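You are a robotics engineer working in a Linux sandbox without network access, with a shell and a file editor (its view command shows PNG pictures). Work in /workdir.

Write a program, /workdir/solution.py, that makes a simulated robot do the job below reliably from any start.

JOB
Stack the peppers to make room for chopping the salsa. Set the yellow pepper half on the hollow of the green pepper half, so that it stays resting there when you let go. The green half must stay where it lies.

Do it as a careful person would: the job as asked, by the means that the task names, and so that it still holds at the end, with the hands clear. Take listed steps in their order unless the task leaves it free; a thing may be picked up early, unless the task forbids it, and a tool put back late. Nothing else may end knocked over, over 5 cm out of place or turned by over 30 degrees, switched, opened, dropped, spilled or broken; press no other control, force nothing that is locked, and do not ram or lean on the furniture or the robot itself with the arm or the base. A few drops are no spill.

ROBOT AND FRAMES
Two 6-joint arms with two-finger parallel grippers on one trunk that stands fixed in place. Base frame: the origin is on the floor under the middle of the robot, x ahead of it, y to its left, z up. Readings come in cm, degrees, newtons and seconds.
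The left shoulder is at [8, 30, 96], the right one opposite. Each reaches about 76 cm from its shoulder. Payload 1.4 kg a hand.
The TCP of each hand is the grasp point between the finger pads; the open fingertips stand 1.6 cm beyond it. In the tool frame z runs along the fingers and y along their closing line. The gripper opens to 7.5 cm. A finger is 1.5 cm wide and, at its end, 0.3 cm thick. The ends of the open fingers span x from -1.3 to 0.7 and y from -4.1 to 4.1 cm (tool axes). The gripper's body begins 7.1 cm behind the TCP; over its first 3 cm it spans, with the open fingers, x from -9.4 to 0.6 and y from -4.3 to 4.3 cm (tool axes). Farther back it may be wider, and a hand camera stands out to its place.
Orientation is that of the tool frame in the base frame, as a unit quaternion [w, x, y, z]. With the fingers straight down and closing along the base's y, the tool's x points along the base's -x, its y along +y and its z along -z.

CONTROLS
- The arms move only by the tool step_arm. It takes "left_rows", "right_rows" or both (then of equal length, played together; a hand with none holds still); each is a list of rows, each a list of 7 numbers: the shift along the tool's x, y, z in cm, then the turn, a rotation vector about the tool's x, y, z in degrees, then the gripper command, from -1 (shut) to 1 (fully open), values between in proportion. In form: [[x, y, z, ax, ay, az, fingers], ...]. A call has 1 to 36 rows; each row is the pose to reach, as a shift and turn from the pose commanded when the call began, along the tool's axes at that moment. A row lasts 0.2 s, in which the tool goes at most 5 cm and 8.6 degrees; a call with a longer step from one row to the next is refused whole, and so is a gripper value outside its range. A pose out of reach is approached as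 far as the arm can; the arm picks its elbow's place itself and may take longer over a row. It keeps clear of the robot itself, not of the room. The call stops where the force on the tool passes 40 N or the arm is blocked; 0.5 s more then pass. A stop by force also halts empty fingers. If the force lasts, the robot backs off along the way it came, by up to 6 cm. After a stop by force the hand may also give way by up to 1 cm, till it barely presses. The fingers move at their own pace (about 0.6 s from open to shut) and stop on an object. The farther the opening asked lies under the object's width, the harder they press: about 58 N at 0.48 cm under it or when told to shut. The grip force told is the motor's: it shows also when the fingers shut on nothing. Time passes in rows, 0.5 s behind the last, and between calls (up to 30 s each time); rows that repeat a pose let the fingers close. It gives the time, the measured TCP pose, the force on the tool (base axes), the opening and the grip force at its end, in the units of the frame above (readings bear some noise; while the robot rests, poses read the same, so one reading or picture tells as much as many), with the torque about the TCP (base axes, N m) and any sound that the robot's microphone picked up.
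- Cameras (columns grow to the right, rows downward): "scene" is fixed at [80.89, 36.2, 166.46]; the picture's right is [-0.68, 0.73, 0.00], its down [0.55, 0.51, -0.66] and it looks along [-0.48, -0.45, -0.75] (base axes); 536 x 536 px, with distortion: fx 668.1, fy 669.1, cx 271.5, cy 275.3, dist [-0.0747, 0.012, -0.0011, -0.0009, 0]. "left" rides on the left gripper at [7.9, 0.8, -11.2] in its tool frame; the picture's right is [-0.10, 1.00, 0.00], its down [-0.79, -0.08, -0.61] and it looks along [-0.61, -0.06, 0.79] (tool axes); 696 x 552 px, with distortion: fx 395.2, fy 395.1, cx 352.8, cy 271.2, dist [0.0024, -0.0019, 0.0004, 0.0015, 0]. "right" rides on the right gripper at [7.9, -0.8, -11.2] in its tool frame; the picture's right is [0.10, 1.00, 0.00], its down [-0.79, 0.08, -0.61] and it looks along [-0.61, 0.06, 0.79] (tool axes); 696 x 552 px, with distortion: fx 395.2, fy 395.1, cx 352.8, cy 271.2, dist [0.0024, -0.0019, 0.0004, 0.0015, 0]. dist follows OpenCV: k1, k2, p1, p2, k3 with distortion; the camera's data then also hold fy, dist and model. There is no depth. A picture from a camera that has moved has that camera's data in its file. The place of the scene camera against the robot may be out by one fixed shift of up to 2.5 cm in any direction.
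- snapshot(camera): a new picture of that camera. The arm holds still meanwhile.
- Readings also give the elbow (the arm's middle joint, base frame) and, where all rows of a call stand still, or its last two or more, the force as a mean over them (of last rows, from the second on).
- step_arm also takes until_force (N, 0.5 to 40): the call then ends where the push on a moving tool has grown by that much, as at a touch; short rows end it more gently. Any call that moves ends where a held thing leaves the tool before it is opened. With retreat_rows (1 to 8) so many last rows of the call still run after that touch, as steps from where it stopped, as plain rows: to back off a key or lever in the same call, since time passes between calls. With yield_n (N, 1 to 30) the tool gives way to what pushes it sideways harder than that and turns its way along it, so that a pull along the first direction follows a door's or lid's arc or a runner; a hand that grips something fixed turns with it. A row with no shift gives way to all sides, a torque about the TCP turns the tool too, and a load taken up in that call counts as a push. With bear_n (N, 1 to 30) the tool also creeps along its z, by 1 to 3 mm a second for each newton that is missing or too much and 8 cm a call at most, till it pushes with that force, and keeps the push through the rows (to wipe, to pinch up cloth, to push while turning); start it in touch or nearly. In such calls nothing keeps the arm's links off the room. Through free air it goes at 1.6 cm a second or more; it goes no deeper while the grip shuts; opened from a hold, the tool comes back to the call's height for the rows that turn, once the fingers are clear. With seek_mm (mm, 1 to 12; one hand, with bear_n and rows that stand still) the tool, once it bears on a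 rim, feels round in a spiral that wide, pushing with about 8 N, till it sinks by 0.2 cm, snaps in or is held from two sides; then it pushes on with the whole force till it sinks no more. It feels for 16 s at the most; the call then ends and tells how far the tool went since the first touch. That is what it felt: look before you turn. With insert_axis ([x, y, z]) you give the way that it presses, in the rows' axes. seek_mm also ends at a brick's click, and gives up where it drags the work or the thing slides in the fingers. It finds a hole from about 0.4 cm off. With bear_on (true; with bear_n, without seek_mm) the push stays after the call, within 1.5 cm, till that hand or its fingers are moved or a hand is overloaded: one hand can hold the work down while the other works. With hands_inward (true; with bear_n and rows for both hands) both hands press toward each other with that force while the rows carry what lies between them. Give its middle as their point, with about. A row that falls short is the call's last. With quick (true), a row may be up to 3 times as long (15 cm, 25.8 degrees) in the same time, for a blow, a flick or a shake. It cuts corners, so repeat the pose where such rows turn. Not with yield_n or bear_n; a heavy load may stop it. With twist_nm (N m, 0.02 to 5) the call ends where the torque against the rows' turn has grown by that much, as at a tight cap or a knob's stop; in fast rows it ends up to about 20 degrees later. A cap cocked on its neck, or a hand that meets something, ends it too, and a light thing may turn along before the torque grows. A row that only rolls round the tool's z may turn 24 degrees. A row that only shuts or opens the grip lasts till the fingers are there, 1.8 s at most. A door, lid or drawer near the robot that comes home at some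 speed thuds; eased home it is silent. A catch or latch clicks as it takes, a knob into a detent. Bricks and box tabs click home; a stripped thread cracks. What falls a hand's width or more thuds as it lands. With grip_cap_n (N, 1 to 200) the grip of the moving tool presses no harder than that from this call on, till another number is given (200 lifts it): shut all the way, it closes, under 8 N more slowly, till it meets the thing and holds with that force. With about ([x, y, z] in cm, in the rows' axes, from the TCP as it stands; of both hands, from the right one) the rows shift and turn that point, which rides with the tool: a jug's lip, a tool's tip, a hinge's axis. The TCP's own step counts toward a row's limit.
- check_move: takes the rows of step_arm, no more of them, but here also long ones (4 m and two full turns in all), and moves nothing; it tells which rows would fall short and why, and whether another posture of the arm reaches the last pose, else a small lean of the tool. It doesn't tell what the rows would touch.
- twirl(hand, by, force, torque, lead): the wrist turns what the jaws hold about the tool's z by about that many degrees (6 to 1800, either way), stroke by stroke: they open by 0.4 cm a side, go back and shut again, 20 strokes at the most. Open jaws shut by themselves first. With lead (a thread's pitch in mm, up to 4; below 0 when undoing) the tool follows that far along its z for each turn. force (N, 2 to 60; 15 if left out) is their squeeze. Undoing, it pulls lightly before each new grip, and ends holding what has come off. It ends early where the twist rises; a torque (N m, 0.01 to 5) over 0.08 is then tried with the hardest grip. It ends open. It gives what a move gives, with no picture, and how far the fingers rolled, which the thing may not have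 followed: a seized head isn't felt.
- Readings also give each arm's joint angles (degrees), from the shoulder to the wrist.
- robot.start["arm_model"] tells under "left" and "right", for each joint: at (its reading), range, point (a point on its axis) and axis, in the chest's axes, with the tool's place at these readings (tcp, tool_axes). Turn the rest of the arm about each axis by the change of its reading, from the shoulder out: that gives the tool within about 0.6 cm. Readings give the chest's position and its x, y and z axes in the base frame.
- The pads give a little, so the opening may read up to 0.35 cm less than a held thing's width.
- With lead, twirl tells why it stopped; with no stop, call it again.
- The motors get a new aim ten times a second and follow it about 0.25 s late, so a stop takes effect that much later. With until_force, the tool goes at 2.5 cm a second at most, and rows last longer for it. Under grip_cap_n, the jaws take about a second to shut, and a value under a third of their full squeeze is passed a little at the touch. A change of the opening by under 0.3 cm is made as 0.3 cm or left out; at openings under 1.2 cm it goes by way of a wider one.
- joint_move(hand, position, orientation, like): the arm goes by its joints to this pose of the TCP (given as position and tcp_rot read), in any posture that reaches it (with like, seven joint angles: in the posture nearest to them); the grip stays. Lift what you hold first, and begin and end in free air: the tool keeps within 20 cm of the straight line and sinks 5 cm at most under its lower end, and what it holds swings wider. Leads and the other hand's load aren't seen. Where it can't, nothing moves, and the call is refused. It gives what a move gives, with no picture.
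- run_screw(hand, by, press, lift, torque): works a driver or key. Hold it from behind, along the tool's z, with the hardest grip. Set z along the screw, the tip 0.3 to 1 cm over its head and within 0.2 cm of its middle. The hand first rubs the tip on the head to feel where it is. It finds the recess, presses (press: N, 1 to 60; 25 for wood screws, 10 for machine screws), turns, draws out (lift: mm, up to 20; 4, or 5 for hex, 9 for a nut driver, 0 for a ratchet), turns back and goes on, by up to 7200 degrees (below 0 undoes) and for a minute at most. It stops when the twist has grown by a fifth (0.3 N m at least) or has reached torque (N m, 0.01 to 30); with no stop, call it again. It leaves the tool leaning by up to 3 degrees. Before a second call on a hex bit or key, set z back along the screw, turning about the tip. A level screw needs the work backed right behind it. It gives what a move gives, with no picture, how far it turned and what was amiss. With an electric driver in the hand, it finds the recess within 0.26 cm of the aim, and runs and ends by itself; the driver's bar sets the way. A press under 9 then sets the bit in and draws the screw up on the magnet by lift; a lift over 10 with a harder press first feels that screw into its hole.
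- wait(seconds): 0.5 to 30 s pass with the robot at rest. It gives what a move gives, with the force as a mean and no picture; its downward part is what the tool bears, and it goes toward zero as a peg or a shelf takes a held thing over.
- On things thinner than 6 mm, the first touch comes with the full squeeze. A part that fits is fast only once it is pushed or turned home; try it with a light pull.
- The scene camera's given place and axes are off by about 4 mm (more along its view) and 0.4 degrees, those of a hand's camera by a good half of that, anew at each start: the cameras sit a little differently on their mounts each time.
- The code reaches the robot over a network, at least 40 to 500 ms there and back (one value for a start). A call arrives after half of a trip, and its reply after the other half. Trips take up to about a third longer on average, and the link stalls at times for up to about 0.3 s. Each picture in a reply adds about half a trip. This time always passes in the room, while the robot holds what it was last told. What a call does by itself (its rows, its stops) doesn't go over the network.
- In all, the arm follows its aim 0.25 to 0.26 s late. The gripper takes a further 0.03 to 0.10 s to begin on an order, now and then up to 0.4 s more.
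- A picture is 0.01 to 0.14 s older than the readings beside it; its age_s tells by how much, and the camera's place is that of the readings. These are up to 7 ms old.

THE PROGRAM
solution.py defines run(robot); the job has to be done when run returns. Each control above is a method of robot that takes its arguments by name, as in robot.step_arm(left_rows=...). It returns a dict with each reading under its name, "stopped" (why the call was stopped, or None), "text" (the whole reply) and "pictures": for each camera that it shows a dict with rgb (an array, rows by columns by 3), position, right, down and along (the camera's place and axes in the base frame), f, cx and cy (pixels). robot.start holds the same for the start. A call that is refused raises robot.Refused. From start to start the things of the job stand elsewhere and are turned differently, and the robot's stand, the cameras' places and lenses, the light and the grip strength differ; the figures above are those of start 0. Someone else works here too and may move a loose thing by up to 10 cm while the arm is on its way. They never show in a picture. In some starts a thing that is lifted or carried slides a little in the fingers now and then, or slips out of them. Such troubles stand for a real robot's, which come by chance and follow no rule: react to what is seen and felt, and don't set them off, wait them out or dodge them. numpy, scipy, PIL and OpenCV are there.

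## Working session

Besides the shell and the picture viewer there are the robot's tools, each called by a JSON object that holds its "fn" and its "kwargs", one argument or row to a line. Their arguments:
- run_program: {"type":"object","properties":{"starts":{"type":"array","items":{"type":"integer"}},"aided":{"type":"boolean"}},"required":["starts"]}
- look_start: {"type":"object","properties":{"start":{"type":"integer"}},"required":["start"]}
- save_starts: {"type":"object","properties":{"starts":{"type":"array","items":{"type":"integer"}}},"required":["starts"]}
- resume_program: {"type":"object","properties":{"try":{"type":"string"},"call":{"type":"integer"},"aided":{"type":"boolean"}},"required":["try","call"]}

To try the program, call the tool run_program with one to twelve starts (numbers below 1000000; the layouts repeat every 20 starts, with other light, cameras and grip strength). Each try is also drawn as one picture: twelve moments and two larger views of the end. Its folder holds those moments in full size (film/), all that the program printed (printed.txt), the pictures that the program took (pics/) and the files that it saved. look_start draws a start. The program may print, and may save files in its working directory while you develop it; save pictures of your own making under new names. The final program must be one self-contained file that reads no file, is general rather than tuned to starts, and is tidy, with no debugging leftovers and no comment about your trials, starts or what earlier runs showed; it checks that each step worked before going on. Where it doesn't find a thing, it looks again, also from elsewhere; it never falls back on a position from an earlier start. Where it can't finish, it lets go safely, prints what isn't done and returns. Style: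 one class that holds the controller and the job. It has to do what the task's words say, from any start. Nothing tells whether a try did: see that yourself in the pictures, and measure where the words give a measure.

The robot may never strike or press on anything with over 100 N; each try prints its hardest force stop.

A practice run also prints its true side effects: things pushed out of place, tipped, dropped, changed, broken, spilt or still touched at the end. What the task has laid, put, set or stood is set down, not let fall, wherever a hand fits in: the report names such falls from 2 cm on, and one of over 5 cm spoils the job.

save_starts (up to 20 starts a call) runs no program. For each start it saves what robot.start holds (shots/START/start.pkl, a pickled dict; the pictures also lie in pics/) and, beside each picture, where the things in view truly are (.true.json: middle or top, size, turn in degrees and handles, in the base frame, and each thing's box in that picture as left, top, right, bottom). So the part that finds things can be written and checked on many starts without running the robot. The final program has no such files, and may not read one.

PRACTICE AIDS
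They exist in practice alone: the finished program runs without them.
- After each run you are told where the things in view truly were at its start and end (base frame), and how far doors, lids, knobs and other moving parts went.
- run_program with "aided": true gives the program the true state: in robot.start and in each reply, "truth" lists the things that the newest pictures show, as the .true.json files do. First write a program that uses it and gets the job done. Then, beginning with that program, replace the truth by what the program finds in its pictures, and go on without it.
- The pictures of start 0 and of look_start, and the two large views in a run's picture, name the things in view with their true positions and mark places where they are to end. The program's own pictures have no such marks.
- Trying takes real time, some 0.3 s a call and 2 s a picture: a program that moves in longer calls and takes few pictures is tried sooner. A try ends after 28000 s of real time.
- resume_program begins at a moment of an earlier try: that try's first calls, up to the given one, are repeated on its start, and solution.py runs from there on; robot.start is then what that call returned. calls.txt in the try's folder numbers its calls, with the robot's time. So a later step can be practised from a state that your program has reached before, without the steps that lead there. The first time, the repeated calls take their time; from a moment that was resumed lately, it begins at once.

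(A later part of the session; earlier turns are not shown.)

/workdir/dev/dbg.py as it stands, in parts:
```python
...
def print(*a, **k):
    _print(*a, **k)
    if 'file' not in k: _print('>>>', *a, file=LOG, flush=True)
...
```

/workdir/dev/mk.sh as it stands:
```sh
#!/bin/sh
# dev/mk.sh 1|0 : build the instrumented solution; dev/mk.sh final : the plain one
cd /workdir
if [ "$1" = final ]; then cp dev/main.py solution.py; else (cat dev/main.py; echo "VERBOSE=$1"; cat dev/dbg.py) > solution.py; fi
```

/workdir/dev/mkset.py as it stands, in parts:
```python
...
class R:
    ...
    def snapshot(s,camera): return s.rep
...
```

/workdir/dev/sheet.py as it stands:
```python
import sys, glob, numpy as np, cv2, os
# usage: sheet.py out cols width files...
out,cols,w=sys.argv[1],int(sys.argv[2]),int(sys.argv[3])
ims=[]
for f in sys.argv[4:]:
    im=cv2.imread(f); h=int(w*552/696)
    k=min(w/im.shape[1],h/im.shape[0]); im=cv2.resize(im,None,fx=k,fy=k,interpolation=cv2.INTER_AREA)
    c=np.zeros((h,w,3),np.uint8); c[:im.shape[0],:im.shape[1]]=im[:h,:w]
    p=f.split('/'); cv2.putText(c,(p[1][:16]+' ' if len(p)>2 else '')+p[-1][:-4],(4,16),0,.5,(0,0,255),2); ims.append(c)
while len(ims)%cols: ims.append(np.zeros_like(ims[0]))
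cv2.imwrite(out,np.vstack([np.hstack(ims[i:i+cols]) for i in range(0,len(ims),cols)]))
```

{"fn": "run_program", "kwargs": {
  "starts": [112,113,114,115,116,117,118,119,120,121,122,123]
}}

```text
start 112: the program ran to its end; ended at 94 s after 55 calls; force stops 0; side effects: none; picture: runs/022_start112/film.png
truly, at the start (base frame, cm): yellow pepper half middle [57.4, 0.7, 91.5], turned 103.0 degrees; green pepper half middle [46.4, -3.3, 91.8], turned 71.0 degrees; left middle cupboard door middle [39.9, 27.2, 50.5], turned to 0.0 degrees (shut 0.0, open 108.0); right middle cupboard door middle [39.9, -17.6, 50.5], turned to 0.0 degrees (shut 0.0, open 108.0); pepper bowl middle [73.7, -20.8, 93.7], turned -90.0 degrees; stock cube middle [72.9, -14.4, 92.3], turned -90.0 degrees
truly, at the end (base frame, cm): yellow pepper half middle [46.4, -3.3, 94.6], turned 57.0 degrees; green pepper half middle [46.5, -3.3, 91.8], turned 71.0 degrees; teaspoon middle [51.0, 65.0, 90.7], turned -82.0 degrees; pastry brush middle [59.0, 67.0, 90.6], turned -75.0 degrees; kitchen scale tare button middle [50.8, -83.1, 91.9], slid to -0.0 (shut 0.0, open 0.2)
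truly, parts that move: left middle cupboard door turns from 0 (shut) to 108 (open) degrees: 0 at the start, 0 to 0 on the way, 0 at the end; right middle cupboard door turns from 0 (shut) to 108 (open) degrees: 0 at the start, 0 to 0 on the way, 0 at the end; kitchen scale tare button slides from 0 (shut) to 2 (open) mm: -0 at the start, -0 to -0 on the way, -0 at the end
The yellow half rests on the hollow of the green half.

start 113: the program ran to its end; ended at 61 s after 33 calls; force stops 0; side effects: none; picture: runs/022_start113/film.png
truly, at the start (base frame, cm): yellow pepper half middle [52.8, 4.8, 91.5], turned -145.0 degrees; green pepper half middle [47.3, -10.7, 91.8], turned 147.0 degrees; left middle cupboard door middle [39.9, 27.2, 50.5], turned to 0.0 degrees (shut 0.0, open 108.0); right middle cupboard door middle [39.9, -17.6, 50.5], turned to 0.0 degrees (shut 0.0, open 108.0)
truly, at the end (base frame, cm): yellow pepper half middle [47.3, -10.9, 94.6], turned -136.0 degrees; green pepper half middle [47.3, -10.7, 91.8], turned 147.0 degrees; kitchen scale tare button middle [50.8, -83.1, 91.9], slid to -0.0 (shut 0.0, open 0.2)
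truly, parts that move: left middle cupboard door turns from 0 (shut) to 108 (open) degrees: 0 at the start, 0 to 0 on the way, 0 at the end; right middle cupboard door turns from 0 (shut) to 108 (open) degrees: 0 at the start, 0 to 0 on the way, 0 at the end; kitchen scale tare button slides from 0 (shut) to 2 (open) mm: -0 at the start, -0 to -0 on the way, -0 at the end
The yellow half rests on the hollow of the green half.

start 114: the program ran to its end; ended at 103 s after 56 calls; force stops 0; side effects: none; picture: runs/022_start114/film.png
truly, at the start (base frame, cm): yellow pepper half middle [51.2, 9.0, 91.5], turned -146.0 degrees; green pepper half middle [45.3, -18.6, 91.8], turned -85.0 degrees; pastry brush middle [54.0, 67.0, 90.6], turned -75.0 degrees; kitchen scale middle [54.0, -77.0, 90.9], turned -86.0 degrees
truly, at the end (base frame, cm): yellow pepper half middle [45.3, -18.6, 94.7], turned -63.0 degrees; green pepper half middle [45.3, -18.6, 91.8], turned -85.0 degrees; teaspoon middle [46.0, 65.0, 90.7], turned -82.0 degrees; pastry brush middle [54.0, 67.0, 90.6], turned -75.0 degrees; kitchen scale tare button middle [45.8, -83.1, 91.9], slid to -0.0 (shut 0.0, open 0.2); kitchen scale middle [54.0, -77.0, 90.9], turned -86.0 degrees
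truly, parts that move: kitchen scale tare button slides from 0 (shut) to 2 (open) mm: -0 at the start, -0 to -0 on the way, -0 at the end
The yellow half rests on the hollow of the green half.

start 115: the program ran to its end; ended at 55 s after 29 calls; force stops 0; side effects: none; picture: runs/022_start115/film.png
truly, at the start (base frame, cm): yellow pepper half middle [36.3, 13.4, 91.5], turned 177.0 degrees; green pepper half middle [40.2, -8.6, 91.8], turned -73.0 degrees; kitchen scale middle [54.0, -72.0, 90.9], turned -86.0 degrees
truly, at the end (base frame, cm): yellow pepper half middle [40.5, -8.5, 94.6], turned -146.0 degrees; green pepper half middle [40.2, -8.6, 91.8], turned -73.0 degrees; teaspoon middle [46.0, 70.0, 90.7], turned -82.0 degrees; kitchen scale tare button middle [45.8, -78.1, 91.9], slid to -0.0 (shut 0.0, open 0.2); pastry brush middle [54.0, 72.0, 90.6], turned -75.0 degrees; kitchen scale middle [54.0, -72.0, 90.9], turned -86.0 degrees
truly, parts that move: kitchen scale tare button slides from 0 (shut) to 2 (open) mm: -0 at the start, -0 to -0 on the way, -0 at the end
The yellow half rests on the hollow of the green half.

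start 116: the program ran to its end; ended at 107 s after 53 calls; force stops 0; side effects: none; picture: runs/022_start116/film.png
truly, at the start (base frame, cm): yellow pepper half middle [51.1, 10.7, 91.5], turned 75.0 degrees; green pepper half middle [50.8, -19.3, 91.8], turned 94.0 degrees; teaspoon middle [56.0, 60.0, 90.7], turned -82.0 degrees; right middle cupboard door middle [44.9, -22.6, 50.5], turned to 0.0 degrees (shut 0.0, open 108.0); left middle cupboard door middle [44.9, 22.2, 50.5], turned to 0.0 degrees (shut 0.0, open 108.0)
truly, at the end (base frame, cm): yellow pepper half middle [50.5, -19.2, 94.7], turned 91.0 degrees; green pepper half middle [50.8, -19.2, 91.8], turned 94.0 degrees; teaspoon middle [56.0, 60.0, 90.7], turned -82.0 degrees
truly, parts that move: right middle cupboard door turns from 0 (shut) to 108 (open) degrees: 0 at the start, 0 to 0 on the way, 0 at the end; left middle cupboard door turns from 0 (shut) to 108 (open) degrees: 0 at the start, 0 to 0 on the way, 0 at the end
The yellow half rests on the hollow of the green half.

start 117: the program ran to its end; ended at 67 s after 30 calls; force stops 0; side effects: none; picture: runs/022_start117/film.png
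truly, at the start (base frame, cm): yellow pepper half middle [57.8, 15.0, 91.5], turned 69.0 degrees; green pepper half middle [49.7, -11.1, 91.8], turned 130.0 degrees; left middle cupboard door middle [44.9, 32.2, 50.5], turned to 0.0 degrees (shut 0.0, open 108.0); right middle cupboard door middle [44.9, -12.6, 50.5], turned to 0.0 degrees (shut 0.0, open 108.0)
truly, at the end (base frame, cm): yellow pepper half middle [49.5, -11.3, 94.6], turned 50.0 degrees; green pepper half middle [49.6, -11.1, 91.8], turned 130.0 degrees; kitchen scale tare button middle [55.8, -78.1, 91.9], slid to -0.0 (shut 0.0, open 0.2)
truly, parts that move: left middle cupboard door turns from 0 (shut) to 108 (open) degrees: 0 at the start, 0 to 0 on the way, 0 at the end; right middle cupboard door turns from 0 (shut) to 108 (open) degrees: 0 at the start, 0 to 0 on the way, 0 at the end; kitchen scale tare button slides from 0 (shut) to 2 (open) mm: -0 at the start, -0 to -0 on the way, -0 at the end
The yellow half rests on the hollow of the green half.

start 118: the program ran to its end; ended at 189 s after 94 calls; force stops 0; side effects: none; picture: runs/022_start118/film.png
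truly, at the start (base frame, cm): yellow pepper half middle [63.2, 7.2, 91.5], turned -56.0 degrees; green pepper half middle [50.2, -21.4, 91.8], turned -145.0 degrees; teaspoon middle [61.0, 55.0, 90.7], turned -82.0 degrees; pastry brush middle [69.0, 57.0, 90.6], turned -75.0 degrees; left middle cupboard door middle [49.9, 17.2, 50.5], turned to 0.0 degrees (shut 0.0, open 108.0); right middle cupboard door middle [49.9, -27.6, 50.5], turned to 0.0 degrees (shut 0.0, open 108.0)
truly, at the end (base frame, cm): yellow pepper half middle [50.4, -21.5, 94.6], turned -70.0 degrees; green pepper half middle [50.1, -21.4, 91.8], turned -145.0 degrees
truly, parts that move: left middle cupboard door turns from 0 (shut) to 108 (open) degrees: 0 at the start, 0 to 0 on the way, 0 at the end; right middle cupboard door turns from 0 (shut) to 108 (open) degrees: 0 at the start, 0 to 0 on the way, 0 at the end
A step failed: the fingers do not line up with the yellow half.
The yellow half rests on the hollow of the green half.

start 119: the program ran to its end; ended at 58 s after 34 calls; force stops 0; side effects: none; picture: runs/022_start119/film.png
truly, at the start (base frame, cm): yellow pepper half middle [48.1, 1.3, 91.5], turned 58.0 degrees; green pepper half middle [43.8, -14.6, 91.8], turned 164.0 degrees; teaspoon middle [46.0, 65.0, 90.7], turned -82.0 degrees; pastry brush middle [54.0, 67.0, 90.6], turned -75.0 degrees; kitchen scale middle [54.0, -77.0, 90.9], turned -86.0 degrees
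truly, at the end (base frame, cm): yellow pepper half middle [43.8, -14.8, 94.6], turned 37.0 degrees; green pepper half middle [43.7, -14.6, 91.8], turned 163.0 degrees; teaspoon middle [46.0, 65.0, 90.7], turned -82.0 degrees; pastry brush middle [54.0, 67.0, 90.6], turned -75.0 degrees; kitchen scale tare button middle [45.8, -83.1, 91.9], slid to -0.0 (shut 0.0, open 0.2); kitchen scale middle [54.0, -77.0, 90.9], turned -86.0 degrees
truly, parts that move: kitchen scale tare button slides from 0 (shut) to 2 (open) mm: -0 at the start, -0 to -0 on the way, -0 at the end
The yellow half rests on the hollow of the green half.

start 120: the program ran to its end; ended at 102 s after 58 calls; force stops 0; side effects: none; picture: runs/022_start120/film.png
truly, at the start (base frame, cm): yellow pepper half middle [50.3, 12.1, 91.5], turned -176.0 degrees; green pepper half middle [52.2, -13.9, 91.8], turned -53.0 degrees; kitchen scale tare button middle [45.8, -78.1, 91.9], slid to -0.0 (shut 0.0, open 0.2); kitchen scale middle [54.0, -72.0, 90.9], turned -86.0 degrees
truly, at the end (base frame, cm): yellow pepper half middle [52.3, -13.6, 94.6], turned -67.0 degrees; green pepper half middle [52.3, -13.9, 91.8], turned -52.0 degrees; teaspoon middle [46.0, 70.0, 90.7], turned -82.0 degrees; kitchen scale tare button middle [45.8, -78.1, 91.9], slid to -0.0 (shut 0.0, open 0.2); kitchen scale middle [54.0, -72.0, 90.9], turned -86.0 degrees; pastry brush middle [54.0, 72.0, 90.6], turned -75.0 degrees
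truly, parts that move: kitchen scale tare button slides from 0 (shut) to 2 (open) mm: -0 at the start, -0 to -0 on the way, -0 at the end
The yellow half rests on the hollow of the green half.

start 121: the program ran to its end; ended at 63 s after 29 calls; force stops 0; side effects: none; picture: runs/022_start121/film.png
truly, at the start (base frame, cm): yellow pepper half middle [53.6, 23.0, 91.5], turned 10.0 degrees; green pepper half middle [45.3, -3.7, 91.8], turned -73.0 degrees; kitchen scale tare button middle [45.8, -73.1, 91.9], slid to -0.0 (shut 0.0, open 0.2); kitchen scale middle [54.0, -67.0, 90.9], turned -86.0 degrees
truly, at the end (base frame, cm): yellow pepper half middle [45.6, -4.2, 94.6], turned 28.0 degrees; green pepper half middle [45.3, -4.1, 91.8], turned -74.0 degrees; kitchen scale tare button middle [45.8, -73.1, 91.9], slid to -0.0 (shut 0.0, open 0.2); teaspoon middle [46.0, 75.0, 90.7], turned -82.0 degrees; kitchen scale middle [54.0, -67.0, 90.9], turned -86.0 degrees; pastry brush middle [54.0, 77.0, 90.6], turned -75.0 degrees; top pan unit pan drawer middle [54.6, -65.4, 77.0], slid to 0.0 (shut 0.0, open 47.5)
truly, parts that move: kitchen scale tare button slides from 0 (shut) to 2 (open) mm: -0 at the start, -0 to -0 on the way, -0 at the end; top pan unit pan drawer slides from 0 (shut) to 475 (open) mm: 0 at the start, 0 to 0 on the way, 0 at the end
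The yellow half rests on the hollow of the green half.

start 122: the program ran to its end; ended at 60 s after 33 calls; force stops 0; side effects: none; picture: runs/022_start122/film.png
truly, at the start (base frame, cm): yellow pepper half middle [59.3, 23.6, 91.5], turned -118.0 degrees; green pepper half middle [57.1, 0.5, 91.8], turned 46.0 degrees; left middle cupboard door middle [39.9, 32.2, 50.5], turned to 0.0 degrees (shut 0.0, open 108.0); right middle cupboard door middle [39.9, -12.6, 50.5], turned to 0.0 degrees (shut 0.0, open 108.0)
truly, at the end (base frame, cm): yellow pepper half middle [57.1, 0.3, 94.6], turned -119.0 degrees; green pepper half middle [57.1, 0.5, 91.8], turned 46.0 degrees; kitchen scale tare button middle [50.8, -78.1, 91.9], slid to -0.0 (shut 0.0, open 0.2); kitchen scale middle [59.0, -72.0, 90.9], turned -86.0 degrees
truly, parts that move: left middle cupboard door turns from 0 (shut) to 108 (open) degrees: 0 at the start, 0 to 0 on the way, 0 at the end; right middle cupboard door turns from 0 (shut) to 108 (open) degrees: 0 at the start, 0 to 0 on the way, 0 at the end; kitchen scale tare button slides from 0 (shut) to 2 (open) mm: -0 at the start, -0 to -0 on the way, -0 at the end
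The yellow half rests on the hollow of the green half.

start 123: the program ran to its end; ended at 131 s after 75 calls; force stops 0; side effects: none; picture: runs/022_start123/film.png
truly, at the start (base frame, cm): yellow pepper half middle [67.0, 7.4, 91.5], turned -58.0 degrees; green pepper half middle [54.4, -10.9, 91.8], turned -76.0 degrees; right middle cupboard door middle [49.9, -27.6, 50.5], turned to 0.0 degrees (shut 0.0, open 108.0); left middle cupboard door middle [49.9, 17.2, 50.5], turned to 0.0 degrees (shut 0.0, open 108.0); stock cube middle [82.9, -24.4, 92.3], turned -90.0 degrees; pepper bowl middle [83.7, -30.8, 93.7], turned -90.0 degrees
truly, at the end (base frame, cm): yellow pepper half middle [54.5, -11.0, 94.6], turned -59.0 degrees; green pepper half middle [54.4, -10.9, 91.8], turned -76.0 degrees
truly, parts that move: right middle cupboard door turns from 0 (shut) to 108 (open) degrees: 0 at the start, 0 to 0 on the way, 0 at the end; left middle cupboard door turns from 0 (shut) to 108 (open) degrees: 0 at the start, 0 to 0 on the way, 0 at the end
A step failed: the yellow half has moved.
The yellow half rests on the hollow of the green half.
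```

```bash
cd /workdir; grep -n -B26 -A14 '>>> A step' runs/022_start118/log.txt | cut -c1-170; echo; grep -n -B16 -A12 '>>> A step' runs/022_start123/log.txt | cut -c1-170
```

```text
18-[14|36.7]   mv l 3 tool [59.42  8.98 95.03] lag [-0.12 -0.19  0.58] gap 3.08 0.0 F [-1.7, -0.1, -0.2] 
19-[15|38.0]   mv l 2 tool [59.42  9.08 93.49] lag [-0.14 -0.09  0.4 ] gap 3.08 0.1 F [0.1, -0.4, -0.1] 
20-[16|39.5]   mv l 2 tool [60.27  8.73 92.85] lag [-0.35 -0.29  0.8 ] gap 3.08 0.1 F [-11.2, 7.0, -1.3] 
21-[17|40.6]   mv l 1 tool [60.72  8.89 92.87] lag [-0.1  -0.34  1.22] gap 3.08 0.0 F [-2.5, 0.2, 2.6] 
22-[18|41.8]   mv l 1 tool [60.7   8.89 92.84] lag [ 0.13 -0.38  1.61] gap 3.08 0.0 F [-5.6, 3.2, 2.0] 
23-[19|43.1]   mv l 1 tool [60.68  8.85 92.84] lag [ 0.34 -0.47  1.99] gap 3.08 0.1 F [-1.4, -0.2, 3.3] 
24-[20|43.1]   look left 369 fix [-0.24  1.3   0.73] [ 1.08 -1.06  0.42] mount [  7.91   0.83 -11.23]
25-[20|43.1] track yellow True ['l'] mid [63.84  8.38 91.5 ] yaw -54 tilt 0 iou [0.96]
26-[21|45.6]   mv l 1 tool [60.69  8.84 92.88] lag [ 0.55 -0.52  2.03] gap 3.04 0.0 F [-7.1, 4.2, 1.8] 
27-[22|46.8]   mv l 1 tool [60.67  8.81 92.89] lag [ 0.74 -0.61  2.04] gap 3.04 0.3 F [-4.0, 2.7, 1.0] 
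28-[23|48.0]   mv l 1 tool [60.67  8.86 92.88] lag [ 0.93 -0.64  2.03] gap 3.04 0.0 F [-6.4, 3.8, 0.8] 
29-[24|49.1]   mv l 1 tool [60.66  8.86 92.9 ] lag [ 1.11 -0.68  2.05] gap 3.04 0.0 F [-1.4, 0.2, 1.1] 
30-[25|49.1]   look left 388 fix [-0.2   1.3   0.73] [ 1.24 -1.03  0.29] mount [  7.91   0.83 -11.23]
31-[25|49.1] track yellow True ['l'] mid [63.88  8.38 91.5 ] yaw -54 tilt 0 iou [0.96]
32-[26|51.5]   mv l 1 tool [60.71  8.88 92.89] lag [ 1.3  -0.75  2.05] gap 3.04 0.1 F [-1.4, 0.0, 0.8] 
33-[27|52.8]   mv l 1 tool [60.71  8.89 92.91] lag [ 1.49 -0.82  2.07] gap 3.04 0.1 F [5.8, -5.6, 3.2] 
34-[28|53.9]   mv l 1 tool [60.68  8.88 92.92] lag [ 1.65 -0.89  2.08] gap 3.04 0.0 F [8.0, -4.8, 2.9] 
35-[29|55.0]   mv l 1 tool [60.64  8.86 92.88] lag [ 1.72 -0.98  2.04] gap 3.04 0.1 F [1.3, -0.3, 1.4] 
36-[30|55.0]   look left 389 fix [-0.18  1.31  0.75] [ 1.19 -1.15  0.41] mount [  7.91   0.83 -11.23]
37-[30|55.0] track yellow True ['l'] mid [63.85  8.43 91.5 ] yaw -55 tilt 0 iou [0.96]
38-[31|57.4]   mv l 1 tool [60.66  8.91 92.93] lag [ 1.76 -1.11  2.08] gap 3.04 0.1 F [6.4, -4.2, 2.9] 
39-[32|58.6]   mv l 1 tool [60.66  8.95 92.91] lag [ 1.76 -1.2   2.06] gap 3.04 0.1 F [1.4, -0.8, 0.5] 
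40-[33|59.8]   mv l 1 tool [60.66  8.97 92.91] lag [ 1.76 -1.27  2.06] gap 3.04 0.0 F [3.7, -3.5, 1.9] 
41-[34|60.9]   mv l 1 tool [60.65  8.98 92.91] lag [ 1.75 -1.33  2.06] gap 3.04 0.1 F [1.6, -2.3, 0.1] 
42-[35|60.9]   look left 411 fix [-0.2   1.24  0.74] [ 1.17 -1.18  0.3 ] mount [  7.91   0.83 -11.23]
43-[35|60.9] track yellow True ['l'] mid [63.85  8.43 91.5 ] yaw -55 tilt 0 iou [0.96]
44:>>> A step failed: the fingers do not line up with the yellow half.
45-[36|63.8]   mv l 4 tool [60.61  8.93 92.9 ] lag [ 1.73 -1.31  2.06] gap 3.04 0.0 F [2.1, -1.1, 0.8] 
46-[37|66.4]   mv l 8 tool [55.71 10.57 96.16] lag [ 0.07  0.19 -1.23] gap 3.08 0.1 F [1.3, 0.1, -2.7] 
47-[38|66.4]   look left 663 fix [-0.07  1.5   0.75] [ 1.23 -1.09  0.39] mount [  7.91   0.83 -11.23]
48-[39|69.1]   mv l 3 tool [ 55.88  10.8  100.41] lag [ 0.11  0.16 -0.34] gap 3.08 0.0 F [-3.3, 2.0, -3.2] 
49-[41|78.8]   mv l 38 tool [ 19.85  55.24 102.63] lag [-0.09 -0.27 -0.11] gap 7.49 0.0 F [0.6, -3.3, -2.4] 
50-[42|78.8] track green True ['s'] mid [ 50.54 -20.59  91.8 ] yaw -145 tilt 0 iou [0.96]
51-[42|78.8] track yellow True ['s'] mid [62.21  9.67 91.5 ] yaw -60 tilt 0 iou [0.91]
52-[42|78.8] PLAN left draw ypr [-87.   0.  40.] slack 2.6 (array([53.21,  6.67, 90.  ]), -60)
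53-[44|90.0]   mv l 37 tool [55.47 10.21 99.65] lag [-0.12  0.41  0.27] gap 7.49 0.0 F [-3.5, 2.7, -1.1] 
54-[45|90.0]   look left 860 fix [0.07 1.34 0.59] [ 1.19 -1.04  0.51] mount [  8.08   0.77 -11.6 ]
55-[45|90.0] search yellow True ['l'] mid [62.1   9.34 91.5 ] yaw -56 tilt 0 iou [0.95]
56-[45|90.0] PLAN left draw ypr [-83.43  -0.    40.  ] slack 2.3 (array([53.1 ,  6.34, 90.  ]), -56)
57-[46|94.4]   mv l 4 tool [55.62 10.02 99.55] lag [-0.11  0.38  0.33] gap 3.0 0.0 F [-6.0, 3.6, -1.0] 
58-[47|96.7]   mv l 7 tool [56.8   8.81 95.48] lag [ 0.04 -0.01  0.82] gap 3.0 0.0 F [0.4, 0.6, 1.4] 

32-[26|57.0]   look right 463 fix [ 0.05 -0.99 -0.33] [-2.73 -0.81 -0.7 ] mount [  7.9   -0.86 -10.67]
33-[26|57.0] search yellow True ['r'] mid [52.37  6.72 91.5 ] yaw -76 tilt 0 iou [0.93]
34-[26|57.0] PLAN right stack ypr [ 14.4 -45.    0. ] slack 2.1 
35-[27|60.7]   mv r 7 tool [51.65  6.47 95.96] lag [ 0.01 -0.28  0.95] gap 7.49 0.1 F [0.5, -0.5, 1.8] 
36-[28|61.7]   mv r 1 tool [51.87  6.73 94.76] lag [-0.11 -0.17  0.34] gap 7.49 0.0 F [-8.5, -9.4, -2.8] 
37-[29|62.5]   mv r 1 tool [52.14  6.73 95.42] lag [ 0.03 -0.07  0.39] gap 7.49 0.0 F [-5.5, -4.6, -3.1] 
38-[30|62.5]   look right 483 fix [-0.07 -0.91 -0.38] [-2.82 -0.67 -0.63] mount [  7.9   -0.86 -10.67]
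39-[30|62.5] track yellow True ['r'] mid [52.35  6.68 91.5 ] yaw -78 tilt 0 iou [0.94]
40-[31|64.2]   mv r 1 tool [51.93  6.72 95.36] lag [-0.01  0.05  0.39] gap 7.49 0.1 F [-9.7, -10.2, -3.6] 
41-[32|65.0]   mv r 1 tool [52.02  6.6  95.42] lag [0.04 0.06 0.44] gap 7.49 0.0 F [1.7, 1.0, 1.1] 
42-[33|65.0]   look right 498 fix [-0.05 -0.93 -0.37] [-2.87 -0.65 -0.64] mount [  7.9   -0.86 -10.67]
43-[33|65.0] track yellow True ['r'] mid [52.36  6.65 91.5 ] yaw -80 tilt 0 iou [0.94]
44-[34|67.3]   mv r 5 tool [52.29  6.62 93.14] lag [0.36 0.09 1.21] gap 7.49 0.0 F [1.1, 0.7, 3.2] 
45-[35|68.5]   mv r 2 tool [52.09  6.55 92.45] lag [0.48 0.06 1.3 ] gap 7.49 0.0 F [4.6, 4.2, 3.9] 
46-[36|68.5]   look right 259 fix [-0.   -1.08 -0.39] [-2.83 -0.75 -0.7 ] mount [  7.9   -0.86 -10.67]
47-[36|68.5] track yellow False ['r'] mid [52.36  6.65 91.5 ] yaw -80 tilt 0 iou [0.59]
48:>>> A step failed: the yellow half has moved.
49-[37|70.7]   mv r 4 tool [52.12  6.44 92.33] lag [0.46 0.1  1.2 ] gap 7.49 0.0 F [1.2, 0.0, 2.2] 
50-[38|72.2]   mv r 4 tool [51.58  6.06 93.76] lag [ 0.26 -0.21 -0.23] gap 7.49 0.0 F [1.6, 1.1, -1.7] 
51-[39|73.8]   mv r 5 tool [48.62  5.74 97.94] lag [ 0.35  0.12 -0.79] gap 7.49 0.1 F [0.7, -1.5, -1.0] 
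52-[40|73.8]   look right 540 fix [ 0.04 -0.99 -0.37] [-2.93 -0.73 -0.62] mount [  7.9   -0.86 -10.67]
53-[42|81.9]   mv r 31 tool [ 19.98 -54.86 101.52] lag [-0.03  0.12 -0.11] gap 7.49 0.0 F [-0.1, 2.6, -2.6] 
54-[43|81.9] track green True ['s'] mid [ 54.1  -11.67  91.8 ] yaw -75 tilt 0 iou [0.93]
55-[43|81.9] track yellow True ['s'] mid [51.95  7.94 91.5 ] yaw -60 tilt 0 iou [0.94]
56-[43|81.9] PLAN right stack ypr [ 30.43 -40.     0.  ] slack 1.4 
57-[45|91.0]   mv r 31 tool [49.03  5.93 99.67] lag [ 0.19 -0.18  0.45] gap 7.49 0.1 F [-6.1, -6.7, -3.3] 
58-[46|91.0]   look right 507 fix [ 0.17 -1.   -0.42] [-2.81 -0.95 -0.87] mount [  7.9   -0.86 -10.67]
59-[46|91.0] search yellow True ['r'] mid [52.05  7.95 91.5 ] yaw -64 tilt 0 iou [0.93]
60-[46|91.0] PLAN right stack ypr [ 26.47 -40.     0.  ] slack 1.3 
```

```bash
cd /workdir; tail -26 runs/022_start121/log.txt | cut -c1-170
```

```text
[11|28.3]   look left 149 fix [ 1.14 -0.38 -0.12] [ 1.66 -0.62 -0.54] mount [  8.16   0.68 -11.37]
[11|28.3] track yellow True ['l'] mid [54.72 22.72 91.5 ] yaw 9 tilt 0 iou [0.94]
[12|31.3]   mv l 4 tool [54.55 22.97 92.57] lag [-0.13 -0.06 -0.6 ] gap 6.24 8.4 F [-0.1, 0.3, -0.2] 
[13|31.3]   look left 163 fix [ 1.21 -0.39 -0.03] [ 1.53 -0.76 -0.49] mount [  8.16   0.68 -11.37]
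[13|31.3] track yellow True ['l'] mid [54.58 22.68 91.51] yaw 10 tilt 0 iou [0.95]
[14|34.3]   mv l 6 tool [54.61 23.02 97.72] lag [-0.14  0.   -0.03] gap 6.24 9.0 F [-8.5, -0.6, -3.3] 
[15|35.2]   mv l 1 tool [54.64 23.09 97.36] lag [-0.12  0.13  0.18] gap 6.24 8.6 F [1.2, -0.2, 0.1] 
[16|35.2]   look left 212 fix [ 1.19 -0.49  0.02] [ 1.39 -0.82 -0.68] mount [  8.16   0.68 -11.37]
[16|35.2] track yellow True ['l'] mid [54.57 22.72 96.26] yaw 11 tilt 4 iou [0.93]
[17|40.8]   mv l 19 tool [48.63  3.63 97.04] lag [-0.21  0.33 -0.11] gap 6.24 8.6 F [-6.7, 4.7, -3.2] 
[18|42.1]   mv l 2 tool [48.76  3.48 98.  ] lag [-0.08  0.18 -0.06] gap 6.24 8.4 F [-3.5, 2.5, -2.6] 
[19|42.1]   look left 330 fix [ 1.05 -0.51 -0.02] [ 1.83 -1.35 -0.22] mount [  8.16   0.68 -11.37]
[19|42.1] track yellow True ['l'] mid [48.72  3.21 96.85] yaw 32 tilt 1 iou [0.97]
[20|45.6]   mv l 9 tool [46.48 -4.14 97.94] lag [-0.11  0.26  0.03] gap 6.24 8.5 F [-4.9, 4.7, -2.7] 
[21|45.6]   look left 493 fix [ 1.05 -0.61 -0.17] [ 1.9  -1.55 -0.28] mount [  8.16   0.68 -11.37]
[21|45.6] track yellow True ['l'] mid [46.59 -4.49 96.67] yaw 33 tilt 0 iou [0.96]
[21|45.6] track green True ['l'] mid [46.32 -4.39 91.8 ] yaw -71 tilt 0 iou [0.97]
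[22|48.1]   mv l 3 tool [46.64 -4.33 95.84] lag [-0.05  0.1   0.06] gap 6.23 8.1 F [5.0, -4.5, 2.1] 
[23|50.3]   mv l 4 tool [46.67 -4.31 95.84] lag [-0.02  0.12  0.06] gap 7.5 0.0 F [-0.1, 0.2, 1.0] 
[24|52.0]   mv l 4 tool [46.54 -4.22 98.89] lag [0.01 0.01 0.18] gap 7.5 0.0 F [-8.8, 7.2, -5.9] 
[25|53.7]   mv l 5 tool [ 45.08  -2.52 103.22] lag [ 0.03 -0.1  -0.84] gap 7.5 0.0 F [0.2, -1.1, -2.2] 
[26|53.7]   look left 605 fix [ 0.9  -0.86 -0.18] [ 1.89 -1.43 -0.54] mount [  8.16   0.68 -11.37]
[28|62.5]   mv l 31 tool [ 20.67  52.98 101.81] lag [-0.21 -0.16  0.  ] gap 7.5 0.1 F [-0.8, -2.8, -1.8] 
[29|62.5] track green True ['l', 's'] mid [46.37 -4.89 91.8 ] yaw -71 tilt 0 iou [0.97 0.95]
[29|62.5] track yellow True ['l', 's'] mid [46.68 -4.85 94.41] yaw 29 tilt 8 iou [0.96 0.93]
>>> The yellow half rests on the hollow of the green half.
```

```bash
cd /workdir; sed -n 1,17p runs/022_start118/log.txt | cut -c1-170; sed -n 58,75p runs/022_start118/log.txt | cut -c1-170; echo; sed -n 1,31p runs/022_start123/log.txt | cut -c1-170; ls runs/022_start118 runs/022_start123 | tr '\n' ' '; python3 dev/sheet.py /tmp/a.png 3 520 runs/022_start118/v013.jpg runs/022_start118/v020.jpg runs/022_start118/v045.jpg runs/022_start123/v026.jpg runs/022_start123/v033.jpg runs/022_start123/v036.jpg
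```

```text
[1|2.0]   mv l 6 tool [39.63 29.77 95.89] lag [-0.08 -0.02 -0.57] gap 7.49 0.1 F [-0.6, -0.1, -3.1] 
[2|6.3]   mv l 16 tool [ 19.82  53.83 101.68] lag [-0.19 -0.18 -0.31] gap 7.49 0.0 F [0.7, -0.3, -0.3] 
[3|8.5]   mv r 6 tool [ 30.54 -29.71  96.03] lag [-0.21 -0.03 -0.41] gap 7.49 0.0 F [1.7, 1.4, -2.5] 
[4|12.7]   mv r 16 tool [ 20.06 -53.6  101.81] lag [ 0.05  0.39 -0.18] gap 7.49 0.0 F [-0.4, 1.0, -2.5] 
[5|12.7] search green True ['s'] mid [ 50.55 -20.6   91.8 ] yaw -145 tilt 0 iou [0.97]
[5|12.7] search yellow True ['s'] mid [63.95  8.63 91.5 ] yaw -56 tilt 0 iou [0.91]
[5|12.7] PLAN left draw ypr [-82.95  -0.    40.  ] slack 1.6 (array([51.95,  2.63, 90.  ]), -56)
[7|24.4]   mv l 36 tool [57.27  8.56 99.86] lag [-0.08  0.27  0.48] gap 7.49 0.1 F [-4.6, 3.1, -0.8] 
[8|24.4]   look left 791 fix [-0.25  1.38  0.85] [ 1.16 -1.06  0.53] mount [  7.91   0.83 -11.23]
[8|24.4] search yellow True ['l'] mid [63.86  8.28 91.5 ] yaw -55 tilt 0 iou [0.95]
[8|24.4] PLAN left draw ypr [-93.94   0.    40.  ] slack 2.4 (array([54.86,  8.28, 90.  ]), -55)
[9|28.5]   mv l 4 tool [ 57.14   9.81 100.72] lag [0.04 0.14 0.49] gap 3.08 0.1 F [0.1, -1.6, 1.6] 
[10|31.3]   mv l 9 tool [58.35  8.72 94.18] lag [-0.07 -0.18 -0.22] gap 3.08 0.0 F [-5.3, 3.1, -1.2] 
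[11|32.6]   mv l 2 tool [58.48  9.01 94.25] lag [-0.05 -0.21 -0.87] gap 3.08 0.0 F [2.9, -2.5, -1.1] 
[12|33.8]   mv l 1 tool [58.42  9.07 95.  ] lag [-0.09 -0.18 -0.77] gap 3.08 0.1 F [0.4, -0.2, -1.1] 
[13|33.8]   look left 542 fix [-0.27  1.27  0.66] [ 1.22 -1.01  0.3 ] mount [  7.91   0.83 -11.23]
[13|33.8] track yellow True ['l'] mid [63.83  8.38 91.5 ] yaw -54 tilt 0 iou [0.96]
[47|96.7]   mv l 7 tool [56.8   8.81 95.48] lag [ 0.04 -0.01  0.82] gap 3.0 0.0 F [0.4, 0.6, 1.4] 
[48|97.9]   mv l 1 tool [56.72  9.14 94.94] lag [ 0.11 -0.07  0.76] gap 3.0 0.0 F [0.8, 0.2, 1.6] 
[49|97.9]   look left 499 fix [0.07 1.31 0.51] [ 1.18 -1.08  0.51] mount [  8.08   0.77 -11.6 ]
[49|97.9] track yellow True ['l'] mid [62.14  9.38 91.5 ] yaw -56 tilt 0 iou [0.96]
[50|100.6]   mv l 2 tool [57.33  9.21 93.29] lag [-0.26 -0.19  0.28] gap 3.0 0.0 F [-2.3, 1.8, -0.6] 
[51|101.7]   mv l 1 tool [57.75  9.44 93.63] lag [-0.21 -0.08  0.13] gap 3.0 0.1 F [-6.0, 2.8, -2.5] 
[52|103.1]   mv l 2 tool [58.63  9.59 92.67] lag [-0.31  0.06  0.25] gap 3.0 0.2 F [-9.6, 5.8, -0.6] 
[53|103.1]   look left 401 fix [-0.03  1.05  0.49] [ 1.23 -1.14  0.24] mount [  8.08   0.77 -11.6 ]
[53|103.1] track yellow True ['l'] mid [62.15  9.44 91.5 ] yaw -54 tilt 0 iou [0.96]
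[54|106.4]   mv l 4 tool [58.67  9.16 92.82] lag [-0.17 -0.11  0.42] gap 1.41 0.7 F [-5.1, 3.5, -0.3] 
[55|110.0]   mv l 13 tool [49.89  6.46 92.2 ] lag [ 0.2   0.03 -0.5 ] gap 1.41 0.5 F [5.1, -3.9, -0.2] 
[56|112.2]   mv l 4 tool [50.34  6.47 92.66] lag [ 0.65  0.04 -0.04] gap 3.0 0.1 F [2.2, -0.3, 0.6] 
[57|114.8]   mv l 8 tool [45.89  6.12 97.85] lag [-0.06  0.01 -1.03] gap 3.0 0.1 F [1.0, 0.5, -2.0] 
[58|114.8]   look left 288 fix [-0.03  1.24  0.53] [ 1.28 -1.38  0.29] mount [  8.08   0.77 -11.6 ]
[59|117.5]   mv l 2 tool [45.97  6.27 99.52] lag [ 0.02 -0.03 -1.01] gap 3.0 0.0 F [0.5, 1.3, -2.4] 
[61|126.6]   mv l 36 tool [ 19.77  54.95 102.39] lag [-0.21 -0.3  -0.13] gap 7.49 0.1 F [-1.2, -3.5, -2.5] 
[62|126.6] track green True ['l', 's'] mid [ 50.54 -20.6   91.8 ] yaw -145 tilt 0 iou [0.   0.96]
[62|126.6] track yellow True ['l', 's'] mid [54.    6.32 91.41] yaw -67 tilt 3 iou [0.94 0.92]

[1|1.9]   mv l 6 tool [39.74 29.77 95.9 ] lag [-0.13 -0.07 -0.71] gap 7.49 0.0 F [-3.0, -0.4, -4.2] 
[2|5.7]   mv l 16 tool [ 19.89  53.74 101.76] lag [-0.08 -0.27 -0.24] gap 7.49 0.2 F [1.0, -0.5, 0.1] 
[3|7.5]   mv r 6 tool [ 39.53 -30.27  95.95] lag [-0.26 -0.03 -0.52] gap 7.49 0.1 F [-1.5, 1.3, -1.4] 
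[4|11.4]   mv r 16 tool [ 19.89 -53.75 101.92] lag [-0.08  0.24 -0.08] gap 7.49 0.1 F [-1.6, 3.2, -3.4] 
[5|11.4] search green True ['s'] mid [ 54.09 -11.63  91.8 ] yaw -75 tilt 0 iou [0.94]
[5|11.4] search yellow True ['s'] mid [67.01  6.51 91.5 ] yaw -64 tilt 0 iou [0.94]
[5|11.4] PLAN left draw ypr [ 77.28  -0.   -40.  ] slack 2.5 (array([52.01,  6.51, 90.  ]), -64)
[7|20.7]   mv l 29 tool [60.41  7.94 99.69] lag [-0.12  0.18  0.41] gap 7.49 0.0 F [-5.0, 3.0, -1.3] 
[8|20.7]   look left 564 fix [-0.16 -0.49 -0.94] [ 3.44  1.45 -2.92] mount [  7.95   0.66 -11.48]
[8|20.7] search yellow True ['l'] mid [66.99  6.59 91.5 ] yaw -60 tilt 0 iou [0.92]
[8|20.7] PLAN left draw ypr [ 81.51   0.   -40.  ] slack 2.2 (array([51.99,  6.59, 90.  ]), -60)
[9|24.6]   mv l 4 tool [60.46  7.48 98.83] lag [0.09 0.21 0.49] gap 3.04 0.1 F [0.1, 0.4, 1.1] 
[10|26.5]   mv l 6 tool [61.53  7.13 95.4 ] lag [0.04 0.14 0.99] gap 3.04 0.1 F [-1.5, 1.0, 2.6] 
[11|27.4]   mv l 1 tool [61.55  7.21 94.71] lag [0.   0.15 0.8 ] gap 3.04 0.0 F [-0.3, 1.3, 2.5] 
[12|27.4]   look left 377 fix [-0.16 -0.49 -0.94] [ 3.58  1.57 -2.73] mount [  7.95   0.66 -11.48]
[12|27.4] track yellow True ['l'] mid [67.01  6.62 91.5 ] yaw -60 tilt 0 iou [0.92]
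[13|29.3]   mv l 2 tool [62.44  7.08 93.1 ] lag [-0.18  0.13  0.22] gap 3.04 0.1 F [-6.6, 1.6, -0.9] 
[14|30.1]   mv l 1 tool [62.77  6.99 93.55] lag [-0.03  0.02  0.09] gap 3.04 0.1 F [-2.6, -1.0, 0.4] 
[15|31.2]   mv l 2 tool [63.33  6.95 92.49] lag [-0.34  0.03  0.13] gap 3.04 0.0 F [-6.6, 1.0, 0.5] 
[16|31.2]   look left 285 fix [-0.3  -0.77 -0.93] [ 3.64  1.61 -2.93] mount [  7.95   0.66 -11.48]
[16|31.2] track yellow True ['l'] mid [66.95  6.61 91.5 ] yaw -60 tilt 0 iou [0.91]
[17|33.5]   mv l 4 tool [63.27  6.66 92.59] lag [-0.26  0.02  0.22] gap 1.43 0.1 F [-5.5, 2.2, 0.2] 
[18|38.2]   mv l 20 tool [48.7   7.   92.34] lag [ 0.08  0.11 -0.26] gap 1.43 0.7 F [3.6, -1.1, 0.1] 
[19|39.8]   mv l 4 tool [48.76  6.97 92.43] lag [ 0.14  0.08 -0.17] gap 3.04 0.2 F [1.5, -0.2, -1.1] 
[20|42.2]   mv l 8 tool [44.73  7.57 97.79] lag [ 0.08  0.02 -0.76] gap 3.04 0.0 F [1.0, 1.2, -0.8] 
[21|42.2]   look left 277 fix [-0.09 -0.45 -1.01] [ 3.85  1.34 -2.91] mount [  7.95   0.66 -11.48]
[22|48.3]   mv l 24 tool [ 19.83  53.09 101.07] lag [-0.05 -0.47  0.08] gap 7.49 0.0 F [0.4, -2.9, -3.1] 
[23|48.3] track green True ['l', 's'] mid [ 54.08 -11.63  91.8 ] yaw -76 tilt 0 iou [0.   0.94]
[23|48.3] track yellow True ['l', 's'] mid [52.18  6.66 91.47] yaw -69 tilt 7 iou [0.94 0.93]
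[23|48.3] PLAN right stack ypr [ 21.07 -40.    -0.  ] slack 1.5 
[25|57.0]   mv r 31 tool [49.3   5.36 99.59] lag [ 0.35 -0.12  0.36] gap 7.49 0.1 F [-3.7, -3.3, -0.3] 
runs/022_start118: calls.txt film film.png log.pkl log.txt pics printed.txt solution.py v005.jpg v008.jpg v013.jpg v020.jpg v025.jpg v030.jpg v035.jpg v042.jpg v045.jpg v049.jpg v053.jpg v062.jpg v065.jpg v068.jpg v070.jpg v075.jpg v077.jpg v080.jpg v084.jpg v086.jpg v094.jpg  runs/022_start123: calls.txt film film.png log.pkl log.txt pics printed.txt solution.py v005.jpg v008.jpg v012.jpg v016.jpg v023.jpg v026.jpg v030.jpg v033.jpg v036.jpg v043.jpg v046.jpg v049.jpg v051.jpg v054.jpg v056.jpg v058.jpg v061.jpg v064.jpg v066.jpg v075.jpg 
```

View /tmp/a.png

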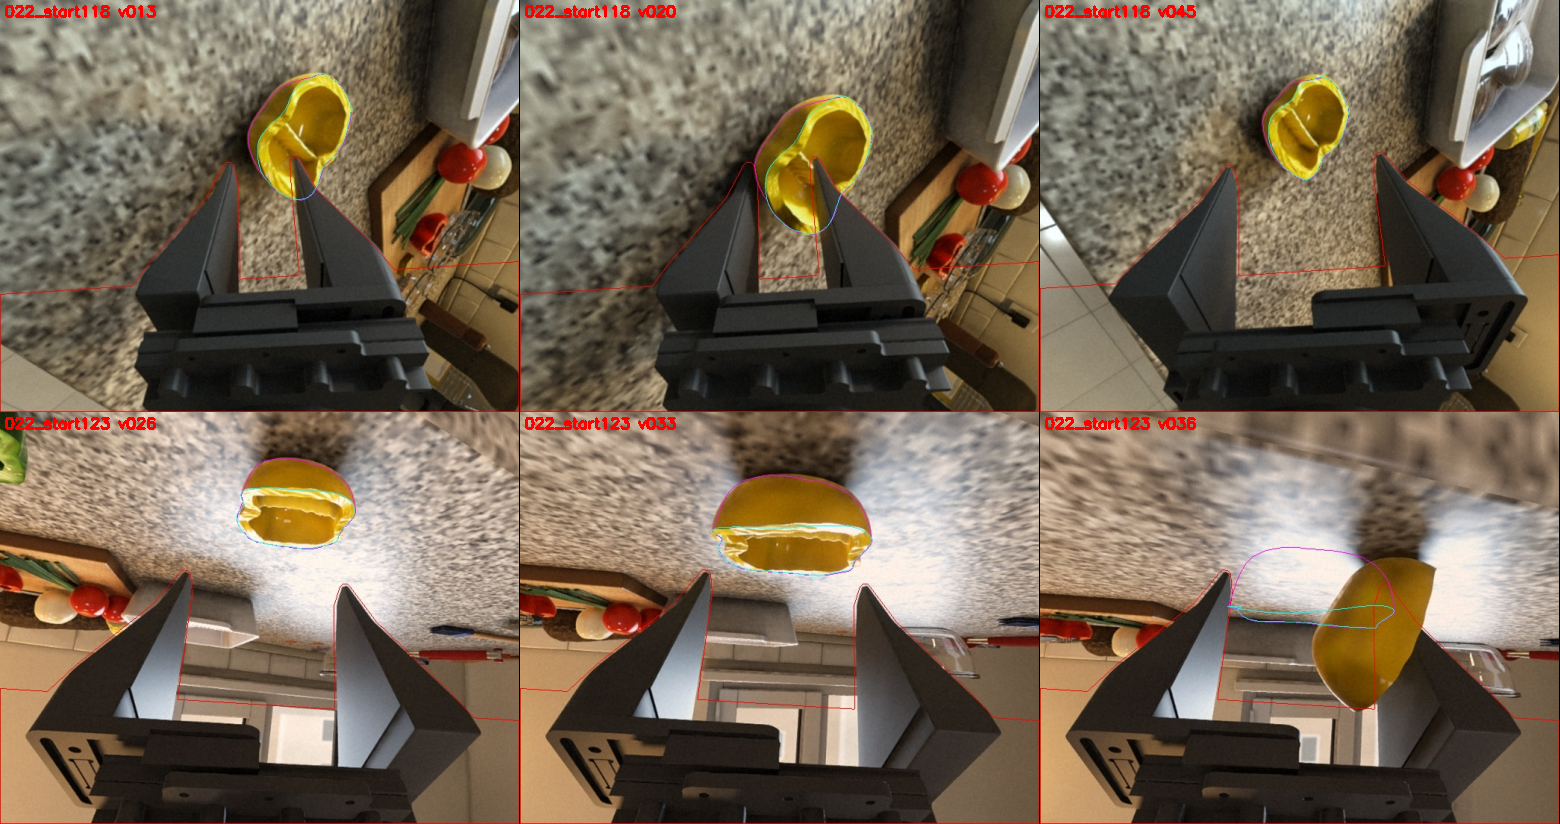

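```bash
cd /workdir; cat > solution.py <<'E'
def run(robot):
    r = robot.snapshot(camera="right")
    print([t for t in r["truth"] if "pepper half" in t["name"]])
E
```

```text
(no output)
```

{"fn": "resume_program", "kwargs": {
  "try": "022_start123",
  "call": 33,
  "aided": true
}}

```text
start 123: the program ran to its end; ended at 65 s after 1 calls; force stops 0; side effects: none; picture: runs/023_start123/film.png
truly, at the start (base frame, cm): yellow pepper half middle [67.0, 7.4, 91.5], turned -58.0 degrees; green pepper half middle [54.4, -10.9, 91.8], turned -76.0 degrees; right middle cupboard door middle [49.9, -27.6, 50.5], turned to 0.0 degrees (shut 0.0, open 108.0); left middle cupboard door middle [49.9, 17.2, 50.5], turned to 0.0 degrees (shut 0.0, open 108.0); stock cube middle [82.9, -24.4, 92.3], turned -90.0 degrees; pepper bowl middle [83.7, -30.8, 93.7], turned -90.0 degrees
truly, at the end (base frame, cm): yellow pepper half middle [52.3, 7.6, 91.5], turned -70.0 degrees; tomato middle [87.2, -7.1, 94.1]; spring onion middle [88.1, -8.3, 92.3], turned -162.0 degrees; sea bream middle [91.2, 4.8, 92.0]; tomato middle [90.8, -3.5, 93.9]; spring onion middle [88.5, -10.6, 92.2], turned -159.0 degrees; sea bream middle [92.5, 14.0, 91.9]; spring onion middle [89.7, -12.0, 92.2], turned -152.0 degrees; red pepper half middle [84.6, -18.5, 93.4], turned -87.0 degrees; baking dish middle [94.5, 9.6, 93.1], turned -82.0 degrees; stock cube middle [82.9, -24.4, 92.3], turned -90.0 degrees
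truly, parts that move: right middle cupboard door turns from 0 (shut) to 108 (open) degrees: 0 at the start, 0 to 0 on the way, 0 at the end; left middle cupboard door turns from 0 (shut) to 108 (open) degrees: 0 at the start, 0 to 0 on the way, 0 at the end
[{'name': 'yellow pepper half', 'centre': [52.3, 7.6, 91.5], 'size': [6.7, 7.3, 3.1], 'yaw': -70.0, 'tilt': 0, 'foot_top_z': [90.0, 93.1]}, {'name': 'green pepper half', 'centre': [54.4, -10.9, 91.8], 'size': [8.9, 7.0, 3.6], 'yaw': -76.0, 'tilt': 0, 'foot_top_z': [90.0, 93.6]}, {'name': 'red pepper half', 'centre': [84.6, -18.5, 93.4], 'size': [6.6, 6.3, 3.1], 'yaw': -87.0, 'tilt': 0, 'foot_top_z': [91.8, 94.9]}]
```

```bash
cd /workdir; dev/mk.sh 1; cat dev/t_search.py; cat dev/t_mask.py
```

```text
import pickle,sys,glob,time
from multiprocessing import Pool
src=open('dev/main.py').read()
for a in sys.argv[1:]:
    if '=>' in a: o,n=a.split('=>'); assert o in src,o; src=src.replace(o,n)
exec(src); cv2.setNumThreads(1)
np.set_printoptions(precision=2,suppress=True)
class R:
    start=pickle.load(open('shots/0/start.pkl','rb'))
def one(f):
    J=PepperStacker(R()); res=[]
    for v in pickle.load(open(f,'rb')):
        t=v['truth'].get('yellow'); v['shade']=np.log(v['rgb'].mean(2,dtype=np.float32)+10)
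        if v['cam']=='scene': S=J.segment(v); ts=t
        if not t or t['centre'][2]>91.7 or (v['gap'] and 5<v['gap']<7.2): continue
        if v['cam']!='scene' and (v['tool'][2,3]<97 or norm(place(v['tool'])-t['centre'])>16): continue
        J.segment(v); c=[]
        fit=J.fit
        def spy(*a): r=fit(*a); c.append(r); return r
        J.fit=spy; ok=J.search([v,S] if 'joint' in sys.argv and v is not S and ts['centre']==t['centre'] else [v],'yellow',LYING); del J.fit
        sc=np.array([J.match([v],'yellow',x) for x in c]); sc2=sc+[0.15*J.rib(v,x) for x in c]; dy=np.array([(angles(x)[0]-t['yaw']+90)%180-90 for x in c])
        F=J.halves.get('yellow',np.eye(4))
        res.append((f[8:-4],v['n'],v['cam'],ok,(angles(F)[0]-t['yaw']+180)%360-180,sc.max(initial=0),sc2[abs(dy)<15].max(initial=0)-sc2[abs(dy)>25].max(initial=0)))
    return res
with Pool(4) as p: res=sum(p.map(one,sorted(glob.glob('dev/set/*.pkl'))),[])
for sc in (True,False):
    r=[x for x in res if (x[2]=='scene')==sc]; e=np.array([(x[4]+90)%180-90 for x in r])
    print('scene' if sc else 'hand',len(r),'rms',np.sqrt((e**2).mean()).round(1),'min score',min(x[5] for x in r).round(2),'margins',np.sort([x[6] for x in r])[:8].round(3).tolist())
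    for x,ee in zip(r,e):
        if abs(x[4])>(12 if sc else 4) or not x[3]: print('   ',*x[:4],round(x[4]),round(x[5],2),round(x[6],3))
import pickle,sys
exec(open('dev/main.py').read())
ims=[]
for a in sys.argv[1:]:
    d,n=a.split(':'); st,log=pickle.load(open(f'runs/{d}/log.pkl','rb')); rep=log[int(n)-1][2]
    (c,p),=rep['pictures'].items(); rgb=p['rgb']; m=PepperStacker.colour_masks(rgb); im=rgb.copy()
    for k,col in (('yellow',(255,0,255)),('green',(0,255,255))): cv2.drawContours(im,cv2.findContours(np.uint8(m[k]),0,1)[0],-1,col)
    ys,xs=np.nonzero(m['yellow']); lab=ndimage.label(m['yellow'])[0]; b=np.bincount(lab.ravel())[1:].argmax()+1; cy,cx=ndimage.center_of_mass(lab==b)
    w=170 if c!='scene' else 60
    im=cv2.getRectSubPix(im,(2*w,int(1.5*w)),(cx,cy)); im=cv2.resize(im,(510,382),interpolation=cv2.INTER_LINEAR); cv2.putText(im,a,(3,14),0,.5,(255,0,0),1); ims.append(im)
while len(ims)%3: ims.append(ims[0]*0)
cv2.imwrite('dev/s.png',np.vstack([np.hstack(ims[i:i+3]) for i in range(0,len(ims),3)])[...,::-1])
```

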